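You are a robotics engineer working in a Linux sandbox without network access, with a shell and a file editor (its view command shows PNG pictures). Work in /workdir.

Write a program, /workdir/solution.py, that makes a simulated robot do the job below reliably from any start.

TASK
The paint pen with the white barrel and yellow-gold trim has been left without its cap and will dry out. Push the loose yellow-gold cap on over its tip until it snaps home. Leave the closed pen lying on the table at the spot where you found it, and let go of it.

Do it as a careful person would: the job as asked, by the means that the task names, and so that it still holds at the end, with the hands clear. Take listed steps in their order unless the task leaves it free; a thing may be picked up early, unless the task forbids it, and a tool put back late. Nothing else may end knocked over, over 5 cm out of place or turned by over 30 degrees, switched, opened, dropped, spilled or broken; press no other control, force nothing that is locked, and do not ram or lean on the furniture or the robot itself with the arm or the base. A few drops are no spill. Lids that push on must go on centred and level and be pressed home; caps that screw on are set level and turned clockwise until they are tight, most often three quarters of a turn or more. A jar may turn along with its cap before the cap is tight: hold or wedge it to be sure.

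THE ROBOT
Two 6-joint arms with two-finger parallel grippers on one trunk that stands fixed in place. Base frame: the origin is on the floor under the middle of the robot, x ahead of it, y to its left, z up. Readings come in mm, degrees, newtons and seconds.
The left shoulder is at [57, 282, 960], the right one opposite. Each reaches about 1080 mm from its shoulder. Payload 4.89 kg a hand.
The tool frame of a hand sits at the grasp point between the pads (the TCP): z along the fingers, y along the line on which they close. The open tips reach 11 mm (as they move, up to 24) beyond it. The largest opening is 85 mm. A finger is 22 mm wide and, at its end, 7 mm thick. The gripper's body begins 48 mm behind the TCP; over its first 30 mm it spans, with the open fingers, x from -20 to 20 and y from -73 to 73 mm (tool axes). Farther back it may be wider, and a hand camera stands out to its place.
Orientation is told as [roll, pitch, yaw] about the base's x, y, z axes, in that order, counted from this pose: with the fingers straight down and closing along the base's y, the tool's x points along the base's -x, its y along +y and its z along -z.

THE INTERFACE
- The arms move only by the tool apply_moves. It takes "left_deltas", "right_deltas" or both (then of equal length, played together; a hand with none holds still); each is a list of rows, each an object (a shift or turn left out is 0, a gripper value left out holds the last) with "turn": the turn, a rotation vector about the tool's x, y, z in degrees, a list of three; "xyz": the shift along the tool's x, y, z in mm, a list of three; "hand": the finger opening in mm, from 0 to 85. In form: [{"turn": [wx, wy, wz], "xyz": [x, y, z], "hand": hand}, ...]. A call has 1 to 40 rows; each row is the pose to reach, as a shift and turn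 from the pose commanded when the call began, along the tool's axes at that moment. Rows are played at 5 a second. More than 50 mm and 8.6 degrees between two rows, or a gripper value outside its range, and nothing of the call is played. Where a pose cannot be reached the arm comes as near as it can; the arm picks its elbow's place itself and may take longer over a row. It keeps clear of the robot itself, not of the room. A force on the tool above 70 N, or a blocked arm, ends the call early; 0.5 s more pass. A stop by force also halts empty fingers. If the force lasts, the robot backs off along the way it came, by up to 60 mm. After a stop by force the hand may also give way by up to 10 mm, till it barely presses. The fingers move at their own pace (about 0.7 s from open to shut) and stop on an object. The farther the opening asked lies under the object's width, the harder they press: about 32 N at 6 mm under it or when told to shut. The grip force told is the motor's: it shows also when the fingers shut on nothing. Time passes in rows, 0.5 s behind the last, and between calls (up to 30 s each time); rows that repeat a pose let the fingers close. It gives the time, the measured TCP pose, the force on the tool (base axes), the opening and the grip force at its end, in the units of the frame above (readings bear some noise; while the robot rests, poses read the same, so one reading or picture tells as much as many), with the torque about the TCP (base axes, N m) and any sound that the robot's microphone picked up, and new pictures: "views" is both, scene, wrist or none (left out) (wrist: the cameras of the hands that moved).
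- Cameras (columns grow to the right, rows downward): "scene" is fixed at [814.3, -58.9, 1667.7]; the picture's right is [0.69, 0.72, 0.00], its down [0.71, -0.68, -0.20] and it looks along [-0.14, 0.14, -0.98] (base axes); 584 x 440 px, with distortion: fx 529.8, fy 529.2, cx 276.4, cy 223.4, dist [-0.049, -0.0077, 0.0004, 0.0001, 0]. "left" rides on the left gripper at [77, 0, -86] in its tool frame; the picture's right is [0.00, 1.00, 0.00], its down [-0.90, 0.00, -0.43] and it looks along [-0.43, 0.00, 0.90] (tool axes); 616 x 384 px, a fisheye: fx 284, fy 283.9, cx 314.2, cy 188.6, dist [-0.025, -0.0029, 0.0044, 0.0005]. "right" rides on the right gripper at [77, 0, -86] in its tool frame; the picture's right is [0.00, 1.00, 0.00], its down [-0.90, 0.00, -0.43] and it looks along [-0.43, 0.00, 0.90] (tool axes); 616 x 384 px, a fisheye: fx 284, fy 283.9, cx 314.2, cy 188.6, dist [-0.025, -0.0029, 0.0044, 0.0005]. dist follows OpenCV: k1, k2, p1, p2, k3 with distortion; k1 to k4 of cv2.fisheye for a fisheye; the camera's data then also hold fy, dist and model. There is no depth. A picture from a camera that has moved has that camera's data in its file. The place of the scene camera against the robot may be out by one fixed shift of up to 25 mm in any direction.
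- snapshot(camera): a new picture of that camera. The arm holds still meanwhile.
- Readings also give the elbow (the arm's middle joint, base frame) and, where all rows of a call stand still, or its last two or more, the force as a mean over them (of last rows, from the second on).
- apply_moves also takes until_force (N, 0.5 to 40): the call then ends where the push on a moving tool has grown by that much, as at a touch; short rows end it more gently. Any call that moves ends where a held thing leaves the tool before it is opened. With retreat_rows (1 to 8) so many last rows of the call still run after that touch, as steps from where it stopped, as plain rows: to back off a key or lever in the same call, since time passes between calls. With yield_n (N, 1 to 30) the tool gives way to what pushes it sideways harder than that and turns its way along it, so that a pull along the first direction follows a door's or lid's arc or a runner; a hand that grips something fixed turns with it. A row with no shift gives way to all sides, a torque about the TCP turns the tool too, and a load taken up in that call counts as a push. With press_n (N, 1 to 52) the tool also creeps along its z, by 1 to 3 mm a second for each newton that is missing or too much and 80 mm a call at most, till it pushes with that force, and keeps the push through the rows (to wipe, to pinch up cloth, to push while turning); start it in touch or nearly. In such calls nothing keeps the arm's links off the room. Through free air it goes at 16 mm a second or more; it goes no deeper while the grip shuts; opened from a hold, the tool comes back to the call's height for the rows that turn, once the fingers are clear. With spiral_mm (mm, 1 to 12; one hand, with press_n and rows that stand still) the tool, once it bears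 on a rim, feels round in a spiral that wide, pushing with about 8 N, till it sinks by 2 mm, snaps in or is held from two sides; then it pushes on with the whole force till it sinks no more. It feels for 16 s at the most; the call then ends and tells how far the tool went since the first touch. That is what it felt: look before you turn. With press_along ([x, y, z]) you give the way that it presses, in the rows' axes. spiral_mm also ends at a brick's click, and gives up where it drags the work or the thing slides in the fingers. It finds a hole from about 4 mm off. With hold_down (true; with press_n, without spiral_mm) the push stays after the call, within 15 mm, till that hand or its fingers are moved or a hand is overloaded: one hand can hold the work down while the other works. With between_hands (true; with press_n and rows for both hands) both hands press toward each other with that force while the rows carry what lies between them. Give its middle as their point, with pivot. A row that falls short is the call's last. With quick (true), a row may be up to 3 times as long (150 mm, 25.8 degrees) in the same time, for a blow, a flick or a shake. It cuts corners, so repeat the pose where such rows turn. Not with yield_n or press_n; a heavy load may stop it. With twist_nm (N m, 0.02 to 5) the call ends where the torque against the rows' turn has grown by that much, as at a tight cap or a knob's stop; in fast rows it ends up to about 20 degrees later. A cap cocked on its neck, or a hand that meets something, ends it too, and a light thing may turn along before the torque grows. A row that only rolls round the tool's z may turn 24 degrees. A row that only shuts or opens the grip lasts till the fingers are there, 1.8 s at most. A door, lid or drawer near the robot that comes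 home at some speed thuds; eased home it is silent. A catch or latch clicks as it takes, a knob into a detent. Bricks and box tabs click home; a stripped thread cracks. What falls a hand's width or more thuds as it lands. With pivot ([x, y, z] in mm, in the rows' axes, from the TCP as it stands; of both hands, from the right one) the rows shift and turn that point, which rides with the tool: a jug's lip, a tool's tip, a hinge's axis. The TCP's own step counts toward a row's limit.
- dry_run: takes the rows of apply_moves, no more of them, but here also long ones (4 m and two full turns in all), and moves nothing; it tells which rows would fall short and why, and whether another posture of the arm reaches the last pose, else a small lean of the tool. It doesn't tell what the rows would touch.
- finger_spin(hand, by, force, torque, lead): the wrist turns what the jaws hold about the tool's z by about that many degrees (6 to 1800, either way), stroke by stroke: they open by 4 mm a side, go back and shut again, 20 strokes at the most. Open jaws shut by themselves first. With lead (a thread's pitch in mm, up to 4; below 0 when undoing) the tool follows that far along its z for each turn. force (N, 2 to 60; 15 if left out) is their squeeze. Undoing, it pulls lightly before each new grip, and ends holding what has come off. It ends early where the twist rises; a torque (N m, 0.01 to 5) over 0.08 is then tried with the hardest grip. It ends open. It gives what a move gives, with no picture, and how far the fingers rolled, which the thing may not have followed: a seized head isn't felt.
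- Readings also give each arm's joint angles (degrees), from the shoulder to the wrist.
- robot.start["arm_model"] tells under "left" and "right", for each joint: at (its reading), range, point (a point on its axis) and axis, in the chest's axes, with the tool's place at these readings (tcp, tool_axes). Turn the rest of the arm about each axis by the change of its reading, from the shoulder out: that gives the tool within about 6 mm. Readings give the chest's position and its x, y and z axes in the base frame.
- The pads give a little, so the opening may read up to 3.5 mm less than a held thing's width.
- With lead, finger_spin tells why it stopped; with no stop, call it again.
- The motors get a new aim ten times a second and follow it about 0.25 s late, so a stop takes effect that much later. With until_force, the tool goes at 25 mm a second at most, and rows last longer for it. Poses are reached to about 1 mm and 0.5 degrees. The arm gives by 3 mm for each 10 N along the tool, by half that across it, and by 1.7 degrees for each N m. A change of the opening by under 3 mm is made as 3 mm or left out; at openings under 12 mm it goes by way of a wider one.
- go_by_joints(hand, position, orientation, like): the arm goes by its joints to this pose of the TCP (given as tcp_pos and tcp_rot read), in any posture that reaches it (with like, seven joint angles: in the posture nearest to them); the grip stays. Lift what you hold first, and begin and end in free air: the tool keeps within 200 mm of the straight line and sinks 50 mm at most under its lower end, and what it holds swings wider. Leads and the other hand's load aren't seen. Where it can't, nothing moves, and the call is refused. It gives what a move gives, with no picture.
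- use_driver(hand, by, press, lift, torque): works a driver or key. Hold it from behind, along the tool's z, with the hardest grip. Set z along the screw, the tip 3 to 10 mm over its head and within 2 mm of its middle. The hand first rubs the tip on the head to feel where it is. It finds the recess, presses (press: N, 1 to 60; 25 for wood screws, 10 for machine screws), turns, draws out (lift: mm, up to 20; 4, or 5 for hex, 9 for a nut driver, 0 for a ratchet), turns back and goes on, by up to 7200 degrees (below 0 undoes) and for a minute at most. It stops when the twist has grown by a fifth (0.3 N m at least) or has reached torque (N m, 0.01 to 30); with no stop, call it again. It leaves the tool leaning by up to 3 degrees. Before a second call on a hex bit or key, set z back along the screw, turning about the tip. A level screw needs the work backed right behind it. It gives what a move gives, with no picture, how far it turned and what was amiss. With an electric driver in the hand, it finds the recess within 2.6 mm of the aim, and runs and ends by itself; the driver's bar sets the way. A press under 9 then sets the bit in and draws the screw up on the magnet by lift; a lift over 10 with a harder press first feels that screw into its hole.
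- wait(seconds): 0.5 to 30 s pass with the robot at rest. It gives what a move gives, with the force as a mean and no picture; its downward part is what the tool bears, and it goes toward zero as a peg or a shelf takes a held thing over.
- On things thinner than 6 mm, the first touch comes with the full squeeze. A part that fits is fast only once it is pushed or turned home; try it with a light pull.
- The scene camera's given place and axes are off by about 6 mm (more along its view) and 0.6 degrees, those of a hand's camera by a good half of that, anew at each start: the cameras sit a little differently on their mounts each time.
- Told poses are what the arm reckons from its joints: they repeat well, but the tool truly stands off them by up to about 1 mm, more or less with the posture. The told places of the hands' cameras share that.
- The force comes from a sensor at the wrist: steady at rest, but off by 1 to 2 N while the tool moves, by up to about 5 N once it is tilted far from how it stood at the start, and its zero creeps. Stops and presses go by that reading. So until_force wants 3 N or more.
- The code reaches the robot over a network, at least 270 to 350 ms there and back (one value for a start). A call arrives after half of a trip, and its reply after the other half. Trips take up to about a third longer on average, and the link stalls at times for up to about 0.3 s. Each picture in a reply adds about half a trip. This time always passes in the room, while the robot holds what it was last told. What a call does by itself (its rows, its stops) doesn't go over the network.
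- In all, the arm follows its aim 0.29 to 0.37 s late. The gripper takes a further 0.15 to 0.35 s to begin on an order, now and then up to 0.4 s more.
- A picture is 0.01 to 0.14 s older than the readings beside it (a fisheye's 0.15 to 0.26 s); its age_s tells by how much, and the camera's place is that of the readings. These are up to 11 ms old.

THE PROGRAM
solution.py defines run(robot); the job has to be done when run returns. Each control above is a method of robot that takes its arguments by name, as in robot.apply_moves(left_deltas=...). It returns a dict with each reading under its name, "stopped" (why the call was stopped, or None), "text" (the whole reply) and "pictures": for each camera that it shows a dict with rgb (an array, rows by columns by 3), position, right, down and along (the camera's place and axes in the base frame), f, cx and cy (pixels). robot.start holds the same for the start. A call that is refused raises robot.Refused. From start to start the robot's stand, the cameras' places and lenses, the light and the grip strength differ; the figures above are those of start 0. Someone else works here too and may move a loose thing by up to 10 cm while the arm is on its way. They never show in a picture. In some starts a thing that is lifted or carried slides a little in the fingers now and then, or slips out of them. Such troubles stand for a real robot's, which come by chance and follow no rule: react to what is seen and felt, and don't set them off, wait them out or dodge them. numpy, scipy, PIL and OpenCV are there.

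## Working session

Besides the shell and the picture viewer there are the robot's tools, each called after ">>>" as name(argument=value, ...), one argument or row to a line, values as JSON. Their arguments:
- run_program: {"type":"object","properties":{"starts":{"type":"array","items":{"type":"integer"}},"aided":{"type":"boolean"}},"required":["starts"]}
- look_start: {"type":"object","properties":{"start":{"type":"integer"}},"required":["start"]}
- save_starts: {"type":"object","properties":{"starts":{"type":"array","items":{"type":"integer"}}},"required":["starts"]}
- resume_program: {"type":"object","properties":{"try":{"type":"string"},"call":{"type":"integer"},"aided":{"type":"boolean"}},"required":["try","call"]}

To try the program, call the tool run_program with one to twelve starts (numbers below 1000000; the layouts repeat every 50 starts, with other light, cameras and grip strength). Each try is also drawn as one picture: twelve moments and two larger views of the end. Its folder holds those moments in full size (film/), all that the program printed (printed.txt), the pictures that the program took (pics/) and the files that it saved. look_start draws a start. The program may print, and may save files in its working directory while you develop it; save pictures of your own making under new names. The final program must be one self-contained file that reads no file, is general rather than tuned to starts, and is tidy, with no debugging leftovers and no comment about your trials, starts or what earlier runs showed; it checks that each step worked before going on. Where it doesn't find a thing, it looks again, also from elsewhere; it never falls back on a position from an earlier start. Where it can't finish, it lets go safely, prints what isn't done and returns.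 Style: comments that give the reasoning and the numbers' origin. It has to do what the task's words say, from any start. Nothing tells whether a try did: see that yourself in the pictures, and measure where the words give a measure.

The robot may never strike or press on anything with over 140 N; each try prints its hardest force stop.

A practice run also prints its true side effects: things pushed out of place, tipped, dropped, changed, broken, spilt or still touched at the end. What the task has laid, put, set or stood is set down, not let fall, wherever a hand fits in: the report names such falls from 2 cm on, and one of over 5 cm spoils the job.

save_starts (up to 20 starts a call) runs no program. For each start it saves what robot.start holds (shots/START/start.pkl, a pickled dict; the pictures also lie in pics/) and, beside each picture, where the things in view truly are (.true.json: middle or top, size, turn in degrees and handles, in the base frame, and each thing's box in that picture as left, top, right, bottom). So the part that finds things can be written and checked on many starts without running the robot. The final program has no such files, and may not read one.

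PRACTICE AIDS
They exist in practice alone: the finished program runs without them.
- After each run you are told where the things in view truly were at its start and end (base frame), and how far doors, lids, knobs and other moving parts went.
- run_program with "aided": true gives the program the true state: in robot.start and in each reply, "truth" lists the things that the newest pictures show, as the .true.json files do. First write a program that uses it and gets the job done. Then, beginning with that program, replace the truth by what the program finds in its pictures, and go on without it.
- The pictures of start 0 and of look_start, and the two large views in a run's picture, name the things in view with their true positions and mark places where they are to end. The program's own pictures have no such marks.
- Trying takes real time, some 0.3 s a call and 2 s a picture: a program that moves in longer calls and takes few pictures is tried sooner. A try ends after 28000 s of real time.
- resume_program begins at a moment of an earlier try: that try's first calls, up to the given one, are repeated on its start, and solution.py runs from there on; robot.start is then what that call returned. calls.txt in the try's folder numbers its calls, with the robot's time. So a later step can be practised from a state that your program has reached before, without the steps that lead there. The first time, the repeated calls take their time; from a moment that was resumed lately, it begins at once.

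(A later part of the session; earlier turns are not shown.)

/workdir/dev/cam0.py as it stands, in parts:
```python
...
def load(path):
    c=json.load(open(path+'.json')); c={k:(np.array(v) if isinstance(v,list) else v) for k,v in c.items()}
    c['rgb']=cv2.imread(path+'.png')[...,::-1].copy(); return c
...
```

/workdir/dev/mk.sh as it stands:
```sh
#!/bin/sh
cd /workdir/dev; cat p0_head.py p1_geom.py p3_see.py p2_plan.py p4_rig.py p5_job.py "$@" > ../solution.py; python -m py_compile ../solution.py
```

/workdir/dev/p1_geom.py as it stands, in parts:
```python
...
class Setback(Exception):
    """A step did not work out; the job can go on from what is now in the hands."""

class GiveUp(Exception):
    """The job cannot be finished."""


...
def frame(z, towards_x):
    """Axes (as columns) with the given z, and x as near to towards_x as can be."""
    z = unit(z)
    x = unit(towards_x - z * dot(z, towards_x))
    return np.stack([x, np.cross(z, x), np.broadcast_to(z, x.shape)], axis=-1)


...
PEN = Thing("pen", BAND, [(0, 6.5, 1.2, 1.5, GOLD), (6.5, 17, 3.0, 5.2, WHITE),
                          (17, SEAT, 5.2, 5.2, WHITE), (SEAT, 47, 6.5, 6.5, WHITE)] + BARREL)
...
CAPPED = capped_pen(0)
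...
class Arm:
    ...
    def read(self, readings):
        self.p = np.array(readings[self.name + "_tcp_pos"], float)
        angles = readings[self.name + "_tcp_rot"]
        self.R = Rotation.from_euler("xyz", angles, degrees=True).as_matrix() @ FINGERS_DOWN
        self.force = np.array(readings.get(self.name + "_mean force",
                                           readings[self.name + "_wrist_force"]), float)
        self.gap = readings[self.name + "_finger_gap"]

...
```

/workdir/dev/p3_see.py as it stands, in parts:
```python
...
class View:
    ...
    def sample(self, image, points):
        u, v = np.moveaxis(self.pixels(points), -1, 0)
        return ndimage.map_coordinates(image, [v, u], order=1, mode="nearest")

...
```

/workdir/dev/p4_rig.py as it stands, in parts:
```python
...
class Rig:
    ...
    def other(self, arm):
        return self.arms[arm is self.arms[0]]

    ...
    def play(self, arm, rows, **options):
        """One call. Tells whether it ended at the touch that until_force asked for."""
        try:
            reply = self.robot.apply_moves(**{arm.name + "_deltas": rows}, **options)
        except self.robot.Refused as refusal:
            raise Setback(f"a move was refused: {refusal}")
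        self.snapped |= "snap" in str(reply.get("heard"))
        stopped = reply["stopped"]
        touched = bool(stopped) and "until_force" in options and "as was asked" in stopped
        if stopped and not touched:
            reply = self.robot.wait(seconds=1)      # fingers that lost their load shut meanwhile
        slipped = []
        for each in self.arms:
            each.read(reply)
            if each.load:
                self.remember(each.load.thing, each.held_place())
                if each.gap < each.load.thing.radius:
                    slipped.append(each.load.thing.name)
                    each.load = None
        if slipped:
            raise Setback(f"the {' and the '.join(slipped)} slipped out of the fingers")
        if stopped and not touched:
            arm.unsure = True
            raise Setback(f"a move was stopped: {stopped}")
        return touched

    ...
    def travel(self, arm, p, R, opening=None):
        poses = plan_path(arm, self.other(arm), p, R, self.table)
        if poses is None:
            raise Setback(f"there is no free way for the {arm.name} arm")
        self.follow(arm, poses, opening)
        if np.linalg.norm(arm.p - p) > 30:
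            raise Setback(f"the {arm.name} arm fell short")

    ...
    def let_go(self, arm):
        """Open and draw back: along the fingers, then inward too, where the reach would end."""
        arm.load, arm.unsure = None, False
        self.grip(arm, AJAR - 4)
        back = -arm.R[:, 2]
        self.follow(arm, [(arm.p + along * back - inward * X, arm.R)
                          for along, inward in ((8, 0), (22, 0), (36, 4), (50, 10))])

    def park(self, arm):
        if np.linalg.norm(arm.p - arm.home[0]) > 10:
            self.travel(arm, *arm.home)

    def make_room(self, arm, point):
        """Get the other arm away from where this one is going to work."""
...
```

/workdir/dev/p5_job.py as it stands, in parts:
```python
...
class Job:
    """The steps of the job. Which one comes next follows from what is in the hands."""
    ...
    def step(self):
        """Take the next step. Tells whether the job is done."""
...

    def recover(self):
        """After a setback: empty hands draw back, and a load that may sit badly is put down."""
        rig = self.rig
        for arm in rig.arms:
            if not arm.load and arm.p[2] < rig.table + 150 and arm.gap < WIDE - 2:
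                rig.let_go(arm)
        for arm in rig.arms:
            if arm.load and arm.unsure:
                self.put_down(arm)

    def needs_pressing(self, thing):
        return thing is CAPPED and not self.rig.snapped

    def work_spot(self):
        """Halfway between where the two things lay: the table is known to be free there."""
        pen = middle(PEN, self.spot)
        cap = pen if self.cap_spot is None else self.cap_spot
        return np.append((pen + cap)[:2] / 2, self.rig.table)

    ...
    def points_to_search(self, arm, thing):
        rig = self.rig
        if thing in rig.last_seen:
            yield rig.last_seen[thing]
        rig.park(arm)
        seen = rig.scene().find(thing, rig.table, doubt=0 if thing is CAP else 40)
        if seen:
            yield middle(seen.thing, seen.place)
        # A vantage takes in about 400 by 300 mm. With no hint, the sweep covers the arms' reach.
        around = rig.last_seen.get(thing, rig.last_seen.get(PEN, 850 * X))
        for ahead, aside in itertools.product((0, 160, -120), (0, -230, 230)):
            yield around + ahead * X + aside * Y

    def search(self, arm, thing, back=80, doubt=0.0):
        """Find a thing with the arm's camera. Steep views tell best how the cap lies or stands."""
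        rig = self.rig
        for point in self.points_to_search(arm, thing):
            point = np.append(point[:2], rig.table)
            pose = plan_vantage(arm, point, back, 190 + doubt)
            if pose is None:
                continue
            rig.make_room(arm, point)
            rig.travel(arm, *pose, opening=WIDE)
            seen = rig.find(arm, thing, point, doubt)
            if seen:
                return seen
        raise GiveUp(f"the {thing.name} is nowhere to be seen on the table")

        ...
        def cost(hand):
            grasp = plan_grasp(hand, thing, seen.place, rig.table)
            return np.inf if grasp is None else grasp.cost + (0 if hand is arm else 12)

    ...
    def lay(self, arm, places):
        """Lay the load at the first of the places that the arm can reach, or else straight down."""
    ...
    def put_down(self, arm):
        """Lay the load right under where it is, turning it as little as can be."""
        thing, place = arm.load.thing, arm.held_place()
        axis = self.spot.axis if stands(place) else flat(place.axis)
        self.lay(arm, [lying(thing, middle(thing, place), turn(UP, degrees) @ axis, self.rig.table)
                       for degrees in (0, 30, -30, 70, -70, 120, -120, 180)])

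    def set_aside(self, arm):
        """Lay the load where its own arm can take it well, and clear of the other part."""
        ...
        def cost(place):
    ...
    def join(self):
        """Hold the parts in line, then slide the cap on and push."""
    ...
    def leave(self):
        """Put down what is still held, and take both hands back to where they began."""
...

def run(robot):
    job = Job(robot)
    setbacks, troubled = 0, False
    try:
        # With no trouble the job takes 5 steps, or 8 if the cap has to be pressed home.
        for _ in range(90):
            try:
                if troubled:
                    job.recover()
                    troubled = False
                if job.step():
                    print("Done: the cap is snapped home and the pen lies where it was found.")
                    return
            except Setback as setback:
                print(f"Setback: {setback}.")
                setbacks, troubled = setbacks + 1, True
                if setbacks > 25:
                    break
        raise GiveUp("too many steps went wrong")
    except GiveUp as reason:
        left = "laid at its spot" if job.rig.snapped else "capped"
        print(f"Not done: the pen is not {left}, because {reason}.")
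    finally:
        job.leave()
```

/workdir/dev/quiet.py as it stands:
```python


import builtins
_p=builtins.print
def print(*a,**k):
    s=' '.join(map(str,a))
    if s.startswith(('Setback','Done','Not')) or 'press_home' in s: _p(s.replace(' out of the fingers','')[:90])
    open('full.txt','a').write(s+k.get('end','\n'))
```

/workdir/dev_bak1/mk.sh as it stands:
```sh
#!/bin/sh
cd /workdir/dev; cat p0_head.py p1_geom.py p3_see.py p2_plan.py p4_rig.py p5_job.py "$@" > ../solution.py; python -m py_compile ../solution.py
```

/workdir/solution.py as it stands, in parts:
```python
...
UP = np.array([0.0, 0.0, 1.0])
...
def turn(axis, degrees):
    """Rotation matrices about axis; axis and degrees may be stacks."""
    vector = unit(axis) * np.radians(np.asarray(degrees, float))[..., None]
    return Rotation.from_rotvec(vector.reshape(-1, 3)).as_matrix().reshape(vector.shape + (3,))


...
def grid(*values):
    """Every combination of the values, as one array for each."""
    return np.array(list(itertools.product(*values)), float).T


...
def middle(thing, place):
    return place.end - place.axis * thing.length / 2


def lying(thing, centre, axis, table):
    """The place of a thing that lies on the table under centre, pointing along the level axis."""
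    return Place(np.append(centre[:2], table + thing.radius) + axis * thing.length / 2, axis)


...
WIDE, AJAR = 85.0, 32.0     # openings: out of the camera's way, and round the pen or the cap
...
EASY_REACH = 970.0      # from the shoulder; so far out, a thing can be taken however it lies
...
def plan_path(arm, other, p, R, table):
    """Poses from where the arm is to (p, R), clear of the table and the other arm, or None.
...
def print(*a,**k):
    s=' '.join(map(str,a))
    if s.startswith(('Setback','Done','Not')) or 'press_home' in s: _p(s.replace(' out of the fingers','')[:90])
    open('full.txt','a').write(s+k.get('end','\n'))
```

```bash
cd /workdir/dev; cat > p0_head.py <<'EOF'
"""Put the loose cap on the paint pen, and leave the pen lying where it was found.

1. The scene camera shows roughly where pen and cap are; a hand camera measures the pen's spot.
2. One hand picks up the pen and the other the cap, each looking again on its way down.
3. Low over the table, both hand cameras measure the two parts. The cap is brought into line, slid
   on and pushed until it is heard to snap, and a light pull tests it.
4. Should the grips slide before that, the pen is laid down and pressed from both of its ends.
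5. The pen is laid at its spot, and a last look checks its place and that the cap is flush.

The next step always follows from what is in the hands, so a part that slips out is simply found
and picked up again.

Units are mm, degrees and newtons, in the base frame. A pose is (p, R): the TCP, and the tool's
axes as columns. Plans try a grid of poses and take the one of least cost; a cost of 1 is a
slight drawback, and what cannot be done costs infinitely much.
"""

EOF
python - <<'EOF'
def edit(p,*pairs):
    s=open(p).read()
    for a,b in pairs:
        assert s.count(a)==1,(p,s.count(a),a)
        s=s.replace(a,b)
    open(p,'w').write(s)
edit('p1_geom.py',('''class GiveUp(Exception):''','''class Slip(Setback):
    """A load has left the fingers. That comes by chance, so the same way may be tried again."""


class GiveUp(Exception):'''))
edit('p4_rig.py',('''raise Setback(f"the {' and the '.join(slipped)}''','''raise Slip(f"the {' and the '.join(slipped)}'''))
s=open('p5_job.py').read()
a=s.index('    def recover(self):'); b=s.index('    def needs_pressing')
s=s[:a]+'''    def recover(self, afresh):
        """After a setback: empty hands draw back, and a load that may sit badly is put down.

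        Afresh, both hands are emptied and parked, so that the next try gets other grips and ways.
        """
        rig = self.rig
        for arm in rig.arms:
            # Only wide open fingers, or those a pen's length over the table, are surely clear.
            if not arm.load and arm.p[2] < rig.table + CAPPED.length and arm.gap < WIDE - 2:
                rig.let_go(arm)
        for arm in rig.arms:
            if arm.load and (arm.unsure or afresh):
                self.put_down(arm)
        if afresh:
            for arm in rig.arms:
                with contextlib.suppress(Setback):
                    rig.park(arm)

'''+s[b:]
a=s.index('def run(robot):')
s=s[:a]+'''def run(robot):
    job = Job(robot)
    setbacks, recovered = [], True
    try:
        # With no trouble the job takes 5 steps, or 8 if the cap has to be pressed home.
        for _ in range(120):
            try:
                if not recovered:
                    stuck = [str(each) for each in setbacks[-2:]] == [str(setbacks[-1])] * 2
                    job.recover(afresh=stuck and not isinstance(setbacks[-1], Slip))
                    recovered = True
                if job.step():
                    print("Done: the cap is snapped home and the pen lies where it was found.")
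                    return
            except Setback as setback:
                print(f"Setback: {setback}.")
                setbacks.append(setback)
                recovered = False
                if len(setbacks) > 30:
                    break
        raise GiveUp("too many steps went wrong")
    except GiveUp as reason:
        left = "known to lie at its spot" if job.rig.snapped else "capped"
        print(f"Not done: the pen is not {left}, because {reason}.")
    finally:
        job.leave()
'''
open('p5_job.py','w').write(s)
edit('p5_job.py',('''            rig.make_room(arm, point)
            rig.travel(arm, *pose, opening=WIDE)
''','''            rig.make_room(arm, point)
            if plan_path(arm, rig.other(arm), *pose, rig.table) is None:
                continue
            rig.travel(arm, *pose, opening=WIDE)
'''),('''        around = rig.last_seen.get(thing, rig.last_seen.get(PEN, 850 * X))
''','''        around = rig.last_seen.get(thing, rig.last_seen.get(PEN, (EASY_REACH - 160) * X))
'''))
EOF
./mk.sh; cd ..; awk 'length>100{print FILENAME":"FNR": "length}' dev/p*.py; python -m pyflakes solution.py 2>&1 | head; cat dev/p5_job.py | sed -n 1,130p
```

```text
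dev/p2_plan.py:63: 101
dev/p2_plan.py:94: 112
dev/p3_see.py:111: 102
dev/p3_see.py:117: 101
dev/p5_job.py:204: 102
dev/p5_job.py:278: 101
dev/p5_job.py:280: 101
dev/p5_job.py:287: 104
dev/p5_job.py:339: 102
dev/p5_job.py:349: 101
python3.13: No module named pyflakes
# ---------------------------------------------------------------- the job

HOVERS = (110, 60, 30)      # mm short of a grasp at which the hand looks again
FLUSH = 1.2                 # mm; a snapped cap measures 0.6 at most, a loose one 1.5 or more


class Job:
    """The steps of the job. Which one comes next follows from what is in the hands."""

    def __init__(self, robot):
        self.rig = Rig(robot)
        self.first_view = View(robot.start["pictures"]["scene"])
        self.pen_arm, self.cap_arm = self.rig.arms
        self.spot = None            # the pen's Place when it was first seen
        self.cap_spot = None        # ... and the cap's middle
        self.table_felt = False
        self.misses = 0             # how often the cap has caught on the tip
        self.pressed_here = False   # whether a press was tried where the pen now lies

    def step(self):
        """Take the next step. Tells whether the job is done."""
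        rig, pen_arm, cap_arm = self.rig, self.pen_arm, self.cap_arm
        if self.spot is None:
            self.survey()
        elif not pen_arm.load:
            seen = self.search(pen_arm, PEN)
            rig.snapped = rig.snapped and seen.thing is CAPPED
            if not (self.needs_pressing(seen.thing) and self.press_home(seen.place)):
                self.fetch(pen_arm, seen)
        elif pen_arm.load.thing is CAPPED:
            if rig.snapped:
                return self.finish()
            self.set_aside(pen_arm)     # to where it can be pressed
        elif cap_arm.load:
            self.join()
        else:
            self.fetch(cap_arm, self.find_cap())
        return False

    def recover(self, afresh):
        """After a setback: empty hands draw back, and a load that may sit badly is put down.

        Afresh, both hands are emptied and parked, so that the next try gets other grips and ways.
        """
        rig = self.rig
        for arm in rig.arms:
            # Only wide open fingers, or those a pen's length over the table, are surely clear.
            if not arm.load and arm.p[2] < rig.table + CAPPED.length and arm.gap < WIDE - 2:
                rig.let_go(arm)
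        for arm in rig.arms:
            if arm.load and (arm.unsure or afresh):
                self.put_down(arm)
        if afresh:
            for arm in rig.arms:
                with contextlib.suppress(Setback):
                    rig.park(arm)

    def needs_pressing(self, thing):
        return thing is CAPPED and not self.rig.snapped

    def work_spot(self):
        """Halfway between where the two things lay: the table is known to be free there."""
        pen = middle(PEN, self.spot)
        cap = pen if self.cap_spot is None else self.cap_spot
        return np.append((pen + cap)[:2] / 2, self.rig.table)

    # ------------------------------------------------------------ finding

    def survey(self):
        """Measure where the pen lies, and with it the table's height."""
        rig = self.rig
        first = self.first_view.find(PEN, rig.table, doubt=50)
        height = first.place.end[2] - PEN.radius if first else rig.table
        cap = self.first_view.find(CAP, height)
        for seen in filter(None, (first, cap)):
            rig.remember(seen.thing, seen.place)
        if first and cap and cap.place.end[1] > first.place.end[1]:
            self.cap_arm, self.pen_arm = rig.arms
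        # From well back, the hand leaves the pen in the scene camera's sight.
        place = self.search(self.pen_arm, PEN, back=290, doubt=50).place
        rig.table = place.end[2] - PEN.radius
        # The scene camera is too far off its told place to measure by, but it shows well whether
        # the pen has been moved since the start.
        now = first and rig.scene().find(PEN, height, near=middle(PEN, first.place))
        if now and np.linalg.norm(now.place.end - first.place.end) > 8:
            place = Place(place.end + first.place.end - now.place.end, first.place.axis)
        self.spot = place

    def points_to_search(self, arm, thing):
        rig = self.rig
        if thing in rig.last_seen:
            yield rig.last_seen[thing]
        rig.park(arm)
        seen = rig.scene().find(thing, rig.table, doubt=0 if thing is CAP else 40)
        if seen:
            yield middle(seen.thing, seen.place)
        # A vantage takes in about 400 by 300 mm. With no hint, the sweep covers the arms' reach.
        around = rig.last_seen.get(thing, rig.last_seen.get(PEN, (EASY_REACH - 160) * X))
        for ahead, aside in itertools.product((0, 160, -120), (0, -230, 230)):
            yield around + ahead * X + aside * Y

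    def search(self, arm, thing, back=80, doubt=0.0):
        """Find a thing with the arm's camera. Steep views tell best how the cap lies or stands."""
        rig = self.rig
        for point in self.points_to_search(arm, thing):
            point = np.append(point[:2], rig.table)
            pose = plan_vantage(arm, point, back, 190 + doubt)
            if pose is None:
                continue
            rig.make_room(arm, point)
            if plan_path(arm, rig.other(arm), *pose, rig.table) is None:
                continue
            rig.travel(arm, *pose, opening=WIDE)
            seen = rig.find(arm, thing, point, doubt)
            if seen:
                return seen
        raise GiveUp(f"the {thing.name} is nowhere to be seen on the table")

    def find_cap(self):
        """Find the cap. If it lies, look into one of its ends, to learn which is its mouth."""
        rig, arm = self.rig, self.cap_arm
        seen = self.search(arm, CAP)
        centre, axis = middle(CAP, seen.place), seen.place.axis
        if self.cap_spot is None:
            self.cap_spot = centre
        if stands(seen.place):
            return seen
        pose = plan_vantage(arm, centre, 90, 100, [axis, -axis])
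        if pose is None:
            return seen
```

```bash
cd /workdir/dev; python - <<'EOF'
def edit(p,*pairs):
    s=open(p).read()
    for a,b in pairs:
        assert s.count(a)==1,(p,s.count(a),a)
        s=s.replace(a,b)
    open(p,'w').write(s)
edit('p5_job.py',
('''    setbacks, recovered = [], True
''','''    setbacks, troubled, stuck = [], False, False
'''),
('''                if not recovered:
                    stuck = [str(each) for each in setbacks[-2:]] == [str(setbacks[-1])] * 2
                    job.recover(afresh=stuck and not isinstance(setbacks[-1], Slip))
                    recovered = True
''','''                if troubled:
                    job.recover(afresh=stuck)
                    troubled = False
'''),
('''                setbacks.append(setback)
                recovered = False
''','''                troubled = True
                stuck = setbacks[-1:] == [str(setback)] and not isinstance(setback, Slip)
                setbacks.append(str(setback))
'''),
("FLUSH = 1.2                 # mm; a snapped cap measures 0.6 at most, a loose one 1.5 or more",
 "FLUSH = 1.2                 # mm; a loose cap stands 2 off the shoulder, and 0.6 is the error"),
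)
EOF
sed -n 63p p2_plan.py; sed -n 91,97p p2_plan.py; sed -n 108,118p p3_see.py; sed -n 130,420p p5_job.py
```

```text
    swivels = np.abs(skew) > 15     # the fingers may jam short of that, so they have to take it anew
    """How to hold the parts for joining: (the pen's Place, pen hand's R, cap hand's R), or None.

    It is done low over the table and not much nearer its edge than the things lay, so that a part
    that slips out stays on it and in reach. The nib points up a little, so that a loose cap stays on. The hands
    are rolled against each other about the pen: their cameras then see the joint from two sides,
    and against the plain table top.
    """
        """For each edge point, up to 1 where the tint steps as it should within +-reach mm."""
        points, across = self.outline(thing, place)
        tint = self.cap_tint if thing.name == CAP.name else self.tint
        step = self.sample(tint, points - reach * across) - self.sample(tint, points + reach * across)
        return np.tanh(1.2 * step / thing.edges[3, :, 0])

    def refine(self, thing, place, shifts, turns):
        """The best matching place near the given one.

        The rows of shifts (mm) and of turns (rotation vectors in degrees) are the spreads to search.
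        """
            return seen
        rig.travel(arm, *pose)
        seen = rig.find(arm, CAP, centre)
        if seen is None:
            raise Setback("the cap went out of sight")
        place = seen.place
        if stands(place):
            return seen
        if place.axis @ (seen.view.eye - centre) < 0:
            place = end_for_end(place)
        return seen._replace(place=place if seen.view.is_mouth(place) else end_for_end(place))

    # ------------------------------------------------------------ picking up

    def fetch(self, arm, seen):
        """Pick a thing up. One that lies awkwardly is only moved to where it can be taken well."""
        rig, thing = self.rig, seen.thing

        def cost(hand):
            grasp = plan_grasp(hand, thing, seen.place, rig.table)
            return np.inf if grasp is None else grasp.cost + (0 if hand is arm else 12)

        hand = min(rig.arms, key=cost)
        if np.isinf(cost(hand)):
            raise GiveUp(f"the {thing.name} lies out of reach")
        if hand.load:
            self.set_aside(hand)
        grasp = self.approach(hand, seen)
        self.pinch(hand, thing, grasp)
        if grasp.swivels:
            rig.let_go(hand)
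            return
        self.lift(hand, thing, grasp.place)
        if hand is arm and grasp.handy:
            self.check_load(arm)
        else:
            self.set_aside(hand)

    def approach(self, arm, seen):
        """Come down over a thing by stages, looking again at each: someone may move it."""
        rig = self.rig
        level = 0
        for _ in range(15):
            thing, place = seen.thing, seen.place
            grasp = plan_grasp(arm, thing, place, rig.table)
            if grasp is None:
                raise Setback(f"the {thing.name} has got out of the {arm.name} hand's reach")
            if level == len(HOVERS):
                return grasp
            hover = grasp.p + HOVERS[level] * unit((not stands(place)) * UP - grasp.R[:, 2])
            hovers = hover - np.arange(0, 60, 5)[:, None] * X   # the reach shrinks with the height
            hover = hovers[np.argmax(arm.strain(hovers, grasp.R) < 1)]
            rig.make_room(arm, middle(thing, place))
            rig.travel(arm, hover, grasp.R, opening=AJAR)
            seen = rig.find(arm, thing, middle(thing, place), 0 if self.table_felt else 8)
            if seen is None or seen.thing is not thing or stands(seen.place) != stands(place):
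                raise Setback(f"the {thing.name} is no longer seen as it was")
            if thing is CAP and seen.place.axis @ place.axis < 0:
                seen = seen._replace(place=end_for_end(seen.place))
            if not self.table_felt:
                rig.table = seen.place.end[2] - thing.radius
            moved = (np.linalg.norm(seen.place.end - place.end) > (4 if level else 12)
                     or angle_between(seen.place.axis, place.axis) > 8)
            level = max(level - 1, 0) if moved else level + 1
        raise Setback(f"the {seen.thing.name} does not come to rest")

    def pinch(self, arm, thing, grasp):
        """Go down the last stretch by feel, and close the fingers."""
        rig = self.rig
        rig.cap_views = []
        if stands(grasp.place):
            rig.glide(arm, grasp.p - 28 * grasp.R[:, 2], grasp.R)
            clear = not rig.glide(arm, grasp.p, step=4, until_force=5)
        else:
            # A lying thing is only 13 mm high, so the tips feel for the table and close just over it.
            rig.glide(arm, grasp.p + 25 * UP, grasp.R, opening=grasp.opening)
            clear = (not rig.glide(arm, grasp.p + 6 * UP, step=4, until_force=5)
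                     and rig.glide(arm, grasp.p - 9 * UP, step=1, until_force=3))
            if clear:
                ajar, shut = (tip_depth(arm.R, gap) for gap in (grasp.opening, 2 * thing.radius))
                if not self.table_felt:
                    rig.table, self.table_felt = arm.p[2] - ajar, True
                rig.glide(arm, arm.p + max(0.8, 0.5 + shut - ajar) * UP)
        if not clear:
            raise Setback(f"the fingers did not get down round the {thing.name}")
        rig.grip(arm, 0)

    def lift(self, arm, thing, place):
        if not 10 < arm.gap < 19:       # the pen is 13 mm thick, the cap across its clip 16
            raise Setback(f"the fingers missed the {thing.name}")
        arm.hold(thing, place)
        # Closing, the pads centre the thing and square it up.
        arm.load = Load(thing, arm.load.end * [1, 0, 1], unit(arm.load.axis * [1, 0, 1]))
        self.rig.glide(arm, arm.p + 18 * UP, step=5)

    def check_load(self, arm):
        """See how the load sits; it may have slid along the pads or turned between them."""
        thing, place = arm.load.thing, arm.held_place()
        _, across, along = arm.R.T
        # The camera looks along the plane that the load turns in: only the long pen shows a turn.
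        seen = self.rig.view(arm).refine(thing, place, np.array([7 * place.axis, across, along]),
                                         np.array([(0.3 if thing is CAP else 4) * across,
                                                   np.cross(across, place.axis)]))
        if seen.score < 0.3:            # half hidden by the fingers, a load matches by 0.4 or more
            arm.unsure = True
            raise Setback(f"the {thing.name} does not sit in the fingers as it should")
        arm.hold(thing, seen.place)

    # ------------------------------------------------------------ putting down

    def lay(self, arm, places):
        """Lay the load at the first of the places that the arm can reach, or else straight down."""
        rig = self.rig
        for place in places:
            pose = plan_laying(arm, place, rig.table)
            if pose and plan_path(arm, rig.other(arm), pose[0] + 18 * UP, pose[1], rig.table):
                rig.travel(arm, pose[0] + 18 * UP, pose[1])
                break
        # 5 N is enough to level a pen that has turned in the fingers and comes down end first.
        rig.glide(arm, np.append(arm.p[:2], rig.table - 10), step=2, until_force=5)
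        rig.let_go(arm)

    def put_down(self, arm):
        """Lay the load right under where it is, turning it as little as can be."""
        thing, place = arm.load.thing, arm.held_place()
        axis = self.spot.axis if stands(place) else flat(place.axis)
        self.lay(arm, [lying(thing, middle(thing, place), turn(UP, degrees) @ axis, self.rig.table)
                       for degrees in (0, 30, -30, 70, -70, 120, -120, 180)])

    def set_aside(self, arm):
        """Lay the load where its own arm can take it well, and clear of the other part."""
        rig, thing, held = self.rig, arm.load.thing, arm.held_place()
        owner, other = (self.cap_arm, PEN) if thing is CAP else (self.pen_arm, CAP)
        rig.make_room(arm, self.work_spot())

        def cost(place):
            plans = [plan_grasp(owner, thing, place, rig.table)]
            if self.needs_pressing(thing):
                plans.append(plan_press(rig.arms, place, rig.table))
            centre = middle(thing, place)
            # The other part must lie clear of half a pen and of the open fingers.
            crowded = (thing is not CAPPED and other in rig.last_seen
                       and np.linalg.norm(centre - rig.last_seen[other]) < 110)
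            return (sum(plan.cost if plan else np.inf for plan in plans) + 20 * crowded
                    + np.linalg.norm(centre - middle(thing, held)) / 100
                    + angle_between(place.axis, held.axis) / 90)

        self.pressed_here = False
        self.lay(arm, sorted((lying(thing, self.work_spot() + [-35, aside, 0], turn(UP, heading) @ X,
                                    rig.table)
                              for aside, heading in grid(range(-110, 111, 55), range(0, 360, 30)).T),
                             key=cost))

    def put_back(self, arm):
        """Lay the pen at its spot, pointing as it did if the hand can turn so."""
        centre = middle(PEN, self.spot)
        self.rig.make_room(arm, centre)
        self.lay(arm, [lying(arm.load.thing, centre, turn(UP, degrees) @ self.spot.axis, self.rig.table)
                       for degrees in (0, 10, -10, 30, -30, 60, -60, 90, -90, 135, -135, 180)])

    def finish(self):
        """Lay the closed pen where it was found, and see that it lies there with its cap home."""
        rig, arm = self.rig, self.pen_arm
        rig.park(self.cap_arm)
        self.check_load(arm)
        self.put_back(arm)
        seen = rig.find(arm, PEN, middle(PEN, self.spot))
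        if seen is None:
            raise Setback("the pen is not seen where it was laid")
        rig.snapped = seen.thing is CAPPED and seen.view.cap_gap(seen.place) < FLUSH
        if not rig.snapped:
            raise Setback("the cap is not home")
        # The pen may roll by 7 mm, until it rests on the cap's clip.
        off = np.linalg.norm((middle(PEN, seen.place) - middle(PEN, self.spot))[:2])
        if off > 15 or angle_between(seen.place.axis, self.spot.axis) > 15:
            raise Setback(f"the pen lies {off:.0f} mm off its spot, or askew")
        return True

    # ------------------------------------------------------------ putting the cap on

    def join(self):
        """Hold the parts in line, then slide the cap on and push."""
        rig, pen_arm, cap_arm = self.rig, self.pen_arm, self.cap_arm
        plan = plan_join(pen_arm, cap_arm, self.work_spot())
        if plan is None:
            pen_arm.unsure = cap_arm.unsure = True
            raise Setback("held so, the parts cannot be brought together")
        pen, pen_R, cap_R = plan
        if plan_path(pen_arm, cap_arm, *pen_arm.carrying(pen, pen_R), rig.table) is None:
            rig.make_room(pen_arm, pen.end)
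        rig.travel(pen_arm, *pen_arm.carrying(pen, pen_R))
        rig.travel(cap_arm, *cap_arm.carrying(Place(pen.end + 35 * pen.axis, -pen.axis), cap_R))
        self.line_up(pen)
        self.push_on()

    def line_up(self, planned):
        """Measure both parts with both hand cameras and correct, until the cap faces the nib."""
        rig, pen_arm, cap_arm = self.rig, self.pen_arm, self.cap_arm
        for gap in (14, 7, 7, 7, 7):
            if angle_between(pen_arm.held_place().axis, planned.axis) > 3:
                rig.bring(pen_arm, planned)
            nib = pen_arm.held_place()
            rig.bring(cap_arm, Place(nib.end + gap * nib.axis, -nib.axis), until_force=5)
            views = [rig.view(pen_arm), rig.view(cap_arm)]
            for arm, parts, enough in ((pen_arm, [PEN, PEN], 0.22),
                                       (cap_arm, [front_part(CAP, 11), CAP], 0.4)):
                place, score = triangulate(views, parts, arm.held_place())
                if score < enough:      # true matches are about a third higher
                    arm.unsure = True
                    raise Setback(f"the {parts[1].name} is not seen where the fingers should hold it")
                arm.hold(parts[1], place)
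            nib, mouth = pen_arm.held_place(), cap_arm.held_place()
            aside = np.linalg.norm(np.cross(mouth.end - nib.end, nib.axis))
            if gap < 10 and aside < 0.8 and angle_between(nib.axis, -mouth.axis) < 2.5:
                return
        cap_arm.unsure = True
        raise Setback("the cap does not come into line with the pen")

    def push_on(self):
        """Slide the cap over the tip, push until it snaps or a grip yields, and try a light pull."""
        rig, pen_arm, cap_arm = self.rig, self.pen_arm, self.cap_arm
        axis, unloaded = pen_arm.held_place().axis, cap_arm.force

        def depth():
            return (pen_arm.held_place().end - cap_arm.held_place().end) @ axis

        def push():
            return (cap_arm.force - unloaded) @ axis

        def slide_on():
            rig.glide(cap_arm, cap_arm.p - (SEAT + 4 - depth()) * axis, step=3, until_force=6)

        # If either part slips now, it may hang from the other, so both would have to be put down.
        pen_arm.unsure = cap_arm.unsure = True
        slide_on()
        reached = depth()
        if reached < SEAT - 8:          # the cap runs free to within 3 mm of the shoulder
            rig.glide(cap_arm, cap_arm.p + (reached + 30) * axis, step=5)
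            # Stopped at the very nib, or twice over, it may be held the wrong way round.
            self.misses += 1
            pen_arm.unsure, cap_arm.unsure = False, reached < 3 or self.misses % 2 == 0
            raise Setback(f"the cap caught {reached:.0f} mm onto the tip")
        # Once the hands have come closer than the seat allows, a part is sliding in the fingers.
        rig.push_until_snap(cap_arm, -axis, unloaded, lambda: depth() > SEAT + 2)
        # Ease off into a pull of about 3 N; it takes 5 or more to pull a snapped cap off. Taking
        # the arms for stiffer than they are keeps from overshooting.
        deepest = depth()
        for _ in range(8):
            if push() < -2.5 or depth() < deepest - 2.5:
                break
            rig.nudge(cap_arm, (push() + 3.5) / (1.6 * STIFFNESS) * axis)
        rig.snapped = push() < -2.5
        if not rig.snapped:
            slide_on()
        pen_arm.load, pen_arm.unsure = pen_arm.load._replace(thing=CAPPED), False
        rig.let_go(cap_arm)

    def press_home(self, place):
        """Press the lying pen between both hands. Tells whether it lay so that this could be tried.

        A grip holds about as many newtons along the pen as it squeezes with, 22 to 40, and the
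        snap can take more. Pressed from its ends, the pen needs no friction.
        """
        rig = self.rig
        plan = plan_press(rig.arms, place, rig.table)
        if (plan is None or self.pressed_here or any(arm.load for arm in rig.arms)
                or np.linalg.norm(middle(PEN, place) - self.work_spot()) > 130):
            return False
        self.pressed_here = True
        for arm in rig.arms:
            rig.park(arm)
        for (arm, p, R, inward), margin in zip(plan.ends, (10, 25)):    # the cap may stand off
            down = p - margin * inward
            rig.travel(arm, down + 30 * UP, R, opening=0)
            if (rig.glide(arm, down + 6 * UP, step=4, until_force=5)
                    or not rig.glide(arm, down - 9 * UP, step=1, until_force=3)):
                raise Setback("the fingers did not get down beside the pen")
            rig.glide(arm, arm.p + UP)
        (stop, at_butt, _, axis), (pusher, at_top, _, _) = plan.ends
        rig.glide(stop, stop.p + 9 * axis, step=3)
        unloaded = pusher.force

        def overlap():
            """By how much the fingers have come closer than the closed pen is long."""
            return ((stop.p - at_butt) - (pusher.p - at_top)) @ axis

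        # The pads and the fingers give by 3 mm under the hardest push; at 8 the pen has got away.
        if rig.glide(pusher, pusher.p - (8 - overlap()) * axis, step=2, until_force=5):
            rig.snapped = rig.push_until_snap(pusher, -axis, unloaded, lambda: overlap() > 8)
        rig.glide(pusher, pusher.p + ((pusher.force - unloaded) @ axis / STIFFNESS + 8) * axis)
        for arm, _, _, inward in plan.ends:
```

```bash
cd /workdir/dev; python - <<'EOF'
def edit(p,*pairs):
    s=open(p).read()
    for a,b in pairs:
        assert s.count(a)==1,(p,s.count(a),a)
        s=s.replace(a,b)
    open(p,'w').write(s)
edit('p2_plan.py',
("# the fingers may jam short of that, so they have to take it anew","# the fingers may jam short of that, and must take it anew"),
('''    that slips out stays on it and in reach. The nib points up a little, so that a loose cap stays on. The hands
    are rolled against each other about the pen: their cameras then see the joint from two sides,
    and against the plain table top.
''','''    that slips out stays on it and in reach. The nib points up a little, so that a loose cap stays
    on. The hands are rolled against each other about the pen: their cameras then see the joint
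    from two sides, and against the plain table top.
'''))
edit('p3_see.py',
('''        step = self.sample(tint, points - reach * across) - self.sample(tint, points + reach * across)
        return np.tanh(1.2 * step / thing.edges[3, :, 0])
''','''        inner, outer = (self.sample(tint, points + way * across) for way in (-reach, reach))
        return np.tanh(1.2 * (inner - outer) / thing.edges[3, :, 0])
'''),
("The rows of shifts (mm) and of turns (rotation vectors in degrees) are the spreads to search.","The rows of shifts (mm) and turns (rotation vectors in degrees) are the spreads to search."))
edit('p5_job.py',
("# A lying thing is only 13 mm high, so the tips feel for the table and close just over it.","# A lying thing is only 13 mm high: the tips feel for the table and close just over it."),
('''        self.pressed_here = False
        self.lay(arm, sorted((lying(thing, self.work_spot() + [-35, aside, 0], turn(UP, heading) @ X,
                                    rig.table)
                              for aside, heading in grid(range(-110, 111, 55), range(0, 360, 30)).T),
                             key=cost))
''','''        # The things lay near the end of the arms' reach, so the places are a little nearer.
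        row = self.work_spot() - 35 * X
        places = [lying(thing, row + aside * Y, turn(UP, heading) @ X, rig.table)
                  for aside, heading in grid(range(-110, 111, 55), range(0, 360, 30)).T]
        self.pressed_here = False
        self.lay(arm, sorted(places, key=cost))
'''),
('''        centre = middle(PEN, self.spot)
        self.rig.make_room(arm, centre)
        self.lay(arm, [lying(arm.load.thing, centre, turn(UP, degrees) @ self.spot.axis, self.rig.table)
''','''        rig, centre, axis = self.rig, middle(PEN, self.spot), self.spot.axis
        rig.make_room(arm, centre)
        self.lay(arm, [lying(arm.load.thing, centre, turn(UP, degrees) @ axis, rig.table)
'''),
('''is not seen where the fingers should hold it")''','''is not seen where it should be held")'''),
('''"""Slide the cap over the tip, push until it snaps or a grip yields, and try a light pull."""''','''"""Slide the cap over the tip, push until it snaps or a grip yields, then pull lightly."""'''),
('''        A grip holds about as many newtons along the pen as it squeezes with, 22 to 40, and the
        snap can take more. Pressed from its ends, the pen needs no friction.
''','''        Along the pen, a grip holds only about as much as it squeezes with (some 30 N), and the
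        snap can take more. Pressed from its ends, the pen needs no friction.
'''),
('''        if (plan is None or self.pressed_here or any(arm.load for arm in rig.arms)
''','''        # Round the work spot there is room for both hands.
        if (plan is None or self.pressed_here or any(arm.load for arm in rig.arms)
'''),
('''        for (arm, p, R, inward), margin in zip(plan.ends, (10, 25)):    # the cap may stand off
''','''        # The fingers come down clear of the ends, also of a cap that has slid part way off.
        for (arm, p, R, inward), margin in zip(plan.ends, (10, 25)):
'''),
('''        if hand.load:
            self.set_aside(hand)
        grasp =''','''        if hand.load:
            self.set_aside(hand)
        grasp ='''),
('''        def cost(hand):
''','''        def cost(hand):     # the other hand's help costs a second pick-up
'''),
('''        """Take the next step. Tells whether the job is done."""''','''        """Take the next step. Tells whether the job is done."""'''),
('''    def points_to_search(self, arm, thing):
''','''    def points_to_search(self, arm, thing):
        """Where the thing last was, then where the scene camera shows it, then all round."""
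'''),
)
EOF
./mk.sh; cd ..; awk 'length>100{print FILENAME":"FNR": "length}' dev/p*.py; python - <<'EOF'
import ast,re
src=open('/workdir/solution.py').read(); t=ast.parse(src)
names=[]
for n in ast.walk(t):
    if isinstance(n,(ast.FunctionDef,ast.ClassDef)): names.append(n.name)
    if isinstance(n,ast.Name) and isinstance(n.ctx,ast.Store): names.append(n.id)
    if isinstance(n,ast.Attribute) and isinstance(n.ctx,ast.Store): names.append(n.attr)
    if isinstance(n,(ast.Import,ast.ImportFrom)): names+=[a.asname or a.name for a in n.names]
print([n for n in set(names) if len(re.findall(r'\b'+n+r'\b',src))<2])
# locals never read
for f in ast.walk(t):
    if isinstance(f,ast.FunctionDef):
        st={n.id for n in ast.walk(f) if isinstance(n,ast.Name) and isinstance(n.ctx,ast.Store)}|{a.arg for a in f.args.args}
        ld={n.id for n in ast.walk(f) if isinstance(n,ast.Name) and isinstance(n.ctx,ast.Load)}
        u=st-ld-{'_','self'}
        if u: print(f.name,u)
EOF
cd dev; ./mk.sh dbg.py quiet.py
```

```text
['run']
```

>>> run_program(
  starts=[45,46,47,48,49,50,51,52,53,54,55,56],
)

```text
start 45: the program ran to its end; ended at 123 s after 60 calls; force stops 0; side effects: none; picture: runs/024_start45/film.png
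truly, at the start (base frame, mm): paint pen middle [921.0, 113.0, 766.0], turned -1.0 degrees; pen cap middle [930.0, -99.0, 777.0], turned -90.0 degrees
truly, at the end (base frame, mm): paint pen middle [929.0, 113.0, 767.0], turned 179.0 degrees
truly, parts that move: brayer roller turns from 0 (shut) to 360 (open) degrees: 0.3 at the start, 0.3 to 0.3 on the way, 0.3 at the end; sepia ink pad lid turns from 0 (shut) to 170 (open) degrees: -0 at the start, -0 to -0 on the way, -0 at the end
Done: the cap is snapped home and the pen lies where it was found.

start 46: the program ran to its end; ended at 137 s after 69 calls; force stops 0; side effects: none; picture: runs/024_start46/film.png
truly, at the start (base frame, mm): paint pen middle [921.0, 63.0, 766.0], turned -1.0 degrees
truly, at the end (base frame, mm): paint pen middle [928.0, 64.0, 767.0], turned 179.0 degrees
truly, parts that move: brayer roller turns from 0 (shut) to 360 (open) degrees: 0.3 at the start, 0.3 to 0.3 on the way, 0.3 at the end; sepia ink pad lid turns from 0 (shut) to 170 (open) degrees: -0 at the start, -0 to -0 on the way, -0 at the end
Done: the cap is snapped home and the pen lies where it was found.

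start 47: the program ran to its end; ended at 126 s after 63 calls; force stops 0; side effects: none; picture: runs/024_start47/film.png
truly, at the start (base frame, mm): paint pen middle [921.0, 113.0, 766.0], turned -1.0 degrees; pen cap middle [930.0, -99.0, 777.0], turned -90.0 degrees
truly, at the end (base frame, mm): paint pen middle [931.0, 111.0, 767.0], turned 179.0 degrees; pen cap middle [930.0, 165.0, 767.0], turned -1.0 degrees
truly, parts that move: brayer roller turns from 0 (shut) to 360 (open) degrees: 0.3 at the start, 0.3 to 0.3 on the way, 0.3 at the end; sepia ink pad lid turns from 0 (shut) to 170 (open) degrees: -0 at the start, -0 to -0 on the way, -0 at the end; heat tool switch slides from 0 (shut) to 12 (open) mm: 0 at the start, 0 to 0 on the way, 0 at the end
Done: the cap is snapped home and the pen lies where it was found.

start 48: the program ran to its end; ended at 122 s after 62 calls; force stops 0; side effects: none; picture: runs/024_start48/film.png
truly, at the start (base frame, mm): paint pen middle [921.0, 63.0, 766.0], turned -1.0 degrees; pen cap middle [930.0, -149.0, 777.0], turned -90.0 degrees
truly, at the end (base frame, mm): paint pen middle [923.0, 63.0, 768.0], turned 11.0 degrees
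truly, parts that move: brayer roller turns from 0 (shut) to 360 (open) degrees: 0.3 at the start, 0.3 to 0.3 on the way, 0.3 at the end; sepia ink pad lid turns from 0 (shut) to 170 (open) degrees: -0 at the start, -0 to -0 on the way, -0 at the end; heat tool switch slides from 0 (shut) to 12 (open) mm: 0 at the start, 0 to 0 on the way, 0 at the end
Done: the cap is snapped home and the pen lies where it was found.

start 49: the program ran to its end; ended at 125 s after 62 calls; force stops 0; side effects: none; picture: runs/024_start49/film.png
truly, at the start (base frame, mm): paint pen middle [921.0, 63.0, 766.0], turned -1.0 degrees
truly, at the end (base frame, mm): paint pen middle [922.0, 61.0, 768.0], turned 10.0 degrees; pen cap middle [922.0, 115.0, 769.0], turned -10.0 degrees
truly, parts that move: brayer roller turns from 0 (shut) to 360 (open) degrees: 0.3 at the start, 0.3 to 0.3 on the way, 0.3 at the end; sepia ink pad lid turns from 0 (shut) to 170 (open) degrees: -0 at the start, -0 to -0 on the way, -0 at the end; heat tool switch slides from 0 (shut) to 12 (open) mm: 0 at the start, 0 to 0 on the way, 0 at the end
Done: the cap is snapped home and the pen lies where it was found.

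start 50: the program ran to its end; ended at 122 s after 62 calls; force stops 0; side effects: none; picture: runs/024_start50/film.png
truly, at the start (base frame, mm): paint pen middle [871.0, 113.0, 766.0], turned -1.0 degrees; pen cap middle [880.0, -99.0, 777.0], turned -90.0 degrees
truly, at the end (base frame, mm): paint pen middle [876.0, 112.0, 767.0], turned 179.0 degrees; pen cap middle [876.0, 166.0, 766.0], turned -1.0 degrees
truly, parts that move: brayer roller turns from 0 (shut) to 360 (open) degrees: 0.3 at the start, 0.3 to 0.3 on the way, 0.3 at the end; sepia ink pad lid turns from 0 (shut) to 170 (open) degrees: -0 at the start, -0 to -0 on the way, -0 at the end
Done: the cap is snapped home and the pen lies where it was found.

start 51: the program ran to its end; ended at 126 s after 64 calls; force stops 0; side effects: none; picture: runs/024_start51/film.png
truly, at the start (base frame, mm): paint pen middle [871.0, 163.0, 766.0], turned -1.0 degrees; pen cap middle [880.0, -49.0, 777.0], turned -90.0 degrees
truly, at the end (base frame, mm): paint pen middle [879.0, 162.0, 767.0], turned 179.0 degrees; pen cap middle [879.0, 216.0, 766.0], turned -1.0 degrees
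truly, parts that move: brayer roller turns from 0 (shut) to 360 (open) degrees: 0.3 at the start, 0.3 to 0.3 on the way, 0.3 at the end; sepia ink pad lid turns from 0 (shut) to 170 (open) degrees: -0 at the start, -0 to -0 on the way, -0 at the end; heat tool switch slides from 0 (shut) to 12 (open) mm: 0 at the start, 0 to 0 on the way, 0 at the end
Done: the cap is snapped home and the pen lies where it was found.

start 52: the program ran to its end; ended at 122 s after 63 calls; force stops 0; side effects: none; picture: runs/024_start52/film.png
truly, at the start (base frame, mm): paint pen middle [971.0, 113.0, 766.0], turned -1.0 degrees
truly, at the end (base frame, mm): paint pen middle [972.0, 113.0, 768.0], turned 7.0 degrees
truly, parts that move: brayer roller turns from 0 (shut) to 360 (open) degrees: 0.3 at the start, 0.3 to 0.3 on the way, 0.3 at the end; sepia ink pad lid turns from 0 (shut) to 170 (open) degrees: -0 at the start, -0 to -0 on the way, -0 at the end; heat tool switch slides from 0 (shut) to 12 (open) mm: 0 at the start, 0 to 0 on the way, 0 at the end
Done: the cap is snapped home and the pen lies where it was found.

start 53: the program ran to its end; ended at 312 s after 152 calls; force stops 0; side effects: none; picture: runs/024_start53/film.png
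truly, at the start (base frame, mm): paint pen middle [921.0, 113.0, 766.0], turned -1.0 degrees; pen cap middle [930.0, -99.0, 777.0], turned -90.0 degrees
truly, at the end (base frame, mm): paint pen middle [920.0, 117.0, 767.0], turned -2.0 degrees; pen cap middle [920.0, 171.0, 766.0], turned -2.0 degrees
truly, parts that move: brayer roller turns from 0 (shut) to 360 (open) degrees: 0.3 at the start, 0.3 to 0.3 on the way, 0.3 at the end; sepia ink pad lid turns from 0 (shut) to 170 (open) degrees: -0 at the start, -0 to -0 on the way, -0 at the end; heat tool switch slides from 0 (shut) to 12 (open) mm: 0 at the start, 0 to 0 on the way, 0 at the end
Setback: the pen slipped.
Setback: the cap slipped.
Setback: the cap slipped.
Setback: the capped pen slipped.
Done: the cap is snapped home and the pen lies where it was found.

start 54: the program ran to its end; ended at 154 s after 83 calls; force stops 0; side effects: none; picture: runs/024_start54/film.png
truly, at the start (base frame, mm): paint pen middle [921.0, 63.0, 766.0], turned -1.0 degrees; pen cap middle [930.0, -149.0, 777.0], turned -90.0 degrees
truly, at the end (base frame, mm): paint pen middle [927.0, 62.0, 767.0], turned 179.0 degrees; pen cap middle [927.0, 116.0, 766.0], turned -1.0 degrees
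truly, parts that move: brayer roller turns from 0 (shut) to 360 (open) degrees: 0.3 at the start, 0.3 to 0.3 on the way, 0.3 at the end; sepia ink pad lid turns from 0 (shut) to 170 (open) degrees: -0 at the start, -0 to -0 on the way, -0 at the end
Setback: the pen slipped.
Done: the cap is snapped home and the pen lies where it was found.

start 55: the program ran to its end; ended at 124 s after 63 calls; force stops 0; side effects: none; picture: runs/024_start55/film.png
truly, at the start (base frame, mm): paint pen middle [871.0, 113.0, 766.0], turned -1.0 degrees; pen cap middle [880.0, -99.0, 777.0], turned -90.0 degrees
truly, at the end (base frame, mm): paint pen middle [879.0, 112.0, 767.0], turned 178.0 degrees
truly, parts that move: brayer roller turns from 0 (shut) to 360 (open) degrees: 0.3 at the start, 0.3 to 0.3 on the way, 0.3 at the end; sepia ink pad lid turns from 0 (shut) to 170 (open) degrees: -0 at the start, -0 to -0 on the way, -0 at the end
Done: the cap is snapped home and the pen lies where it was found.

start 56: the program ran to its end; ended at 153 s after 82 calls; force stops 0; side effects: none; picture: runs/024_start56/film.png
truly, at the start (base frame, mm): paint pen middle [871.0, 163.0, 766.0], turned -1.0 degrees; pen cap middle [880.0, -49.0, 777.0], turned -90.0 degrees
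truly, at the end (base frame, mm): paint pen middle [876.0, 160.0, 767.0], turned 179.0 degrees; pen cap middle [876.0, 214.0, 766.0], turned -1.0 degrees
truly, parts that move: brayer roller turns from 0 (shut) to 360 (open) degrees: 0.3 at the start, 0.3 to 0.3 on the way, 0.3 at the end; sepia ink pad lid turns from 0 (shut) to 170 (open) degrees: -0 at the start, -0 to -0 on the way, -0 at the end; heat tool switch slides from 0 (shut) to 12 (open) mm: 0 at the start, 0 to 0 on the way, 0 at the end
Setback: the pen slipped.
Done: the cap is snapped home and the pen lies where it was found.
```

```bash
cd /workdir; ls runs/024_start49/pics | grep png | tail -3; ls runs/024_start47/pics | grep png | tail -2; python - <<'EOF'
import cv2,glob,numpy as np
def last(r): return cv2.imread(sorted(glob.glob(f'/workdir/runs/{r}/pics/*left.png'))[-1])
a=cv2.imread('/workdir/start0/pics/000_scene.png'); a=cv2.resize(a,(616,464))
top=np.hstack([last('024_start49'),last('024_start47')])
cv2.imwrite('/workdir/pics/chk1.png',np.vstack([top,np.hstack([a,np.zeros_like(a)])]))
EOF
grep -h cap_gap runs/019*/full.txt runs/024*/full.txt | awk '{print $2}' | sort -n | tr '\n' ' '; echo; grep -h -o "([0-9. ]* [0-9]*|[0-9]*\*)" runs/024*/full.txt | head -0; for f in runs/019*/full.txt runs/024*/full.txt; do grep -h "snapped" $f | grep -v Done | sed 's/.*(\([0-9.]* [0-9-]*\)|[0-9]*) (\([0-9.]* [0-9-]*\)|[0-9]*\*).*(\([0-9.]* [0-9-]*\)|[0-9]*\*)/\1 > \2 .. \3/'; done
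```

```text
052_right.png
069_left.png
077_left.png
070_left.png
078_left.png
-0.44 -0.39 -0.35 -0.35 -0.32 -0.29 -0.28 -0.25 -0.22 -0.21 -0.2 -0.2 -0.16 -0.14 -0.13 -0.13 -0.11 -0.08 -0.05 -0.02 -0.02 -0.01 -0.0 0.15 
25.9 18 > 26.5 23 .. 26.7 -4  snapped True
25.5 12 > 26.7 15 .. 26.5 -2  snapped True
26.5 16 > 27.4 19 .. 25.9 -5  snapped True
26.5 21 > 27.1 24 .. 26.8 -4  snapped True
25.9 12 > 27.0 15 .. 26.7 -3  snapped True
26.4 8 > 27.5 12 .. 27.6 -6  snapped True
27.2 24 > 29.0 26 .. 28.7 -1  snapped True
26.5 14 > 27.3 17 .. 27.1 -4  snapped True
25.3 15 > 26.4 20 .. 26.5 -5  snapped True
25.9 17 > 26.9 21 .. 27.1 -5  snapped True
26.1 21 > 26.9 25 .. 26.9 -2  snapped True
25.2 11 > 26.1 14 .. 26.1 -4  snapped True
26.0 10 > 26.7 14 .. 26.7 -2  snapped True
26.8 23 > 32.8 21 .. 33.0 -5  snapped True
25.9 18 > 26.6 21 .. 27.1 -3  snapped True
25.6 13 > 26.7 16 .. 26.4 -2  snapped True
26.4 12 > 27.1 15 .. 27.4 -3  snapped True
25.6 12 > 26.6 16 .. 26.6 -4  snapped True
25.7 23 > 27.0 27 .. 26.8 -1  snapped True
26.0 16 > 27.0 18 .. 27.1 -4  snapped True
26.8 17 > 28.2 21 .. 28.2 -2  snapped True
25.6 16 > 26.6 20 .. 26.7 -3  snapped True
26.9 20 > 27.7 24 .. 27.6 -1  snapped True
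26.2 9 > 27.6 12 .. 27.6 -4  snapped True
```

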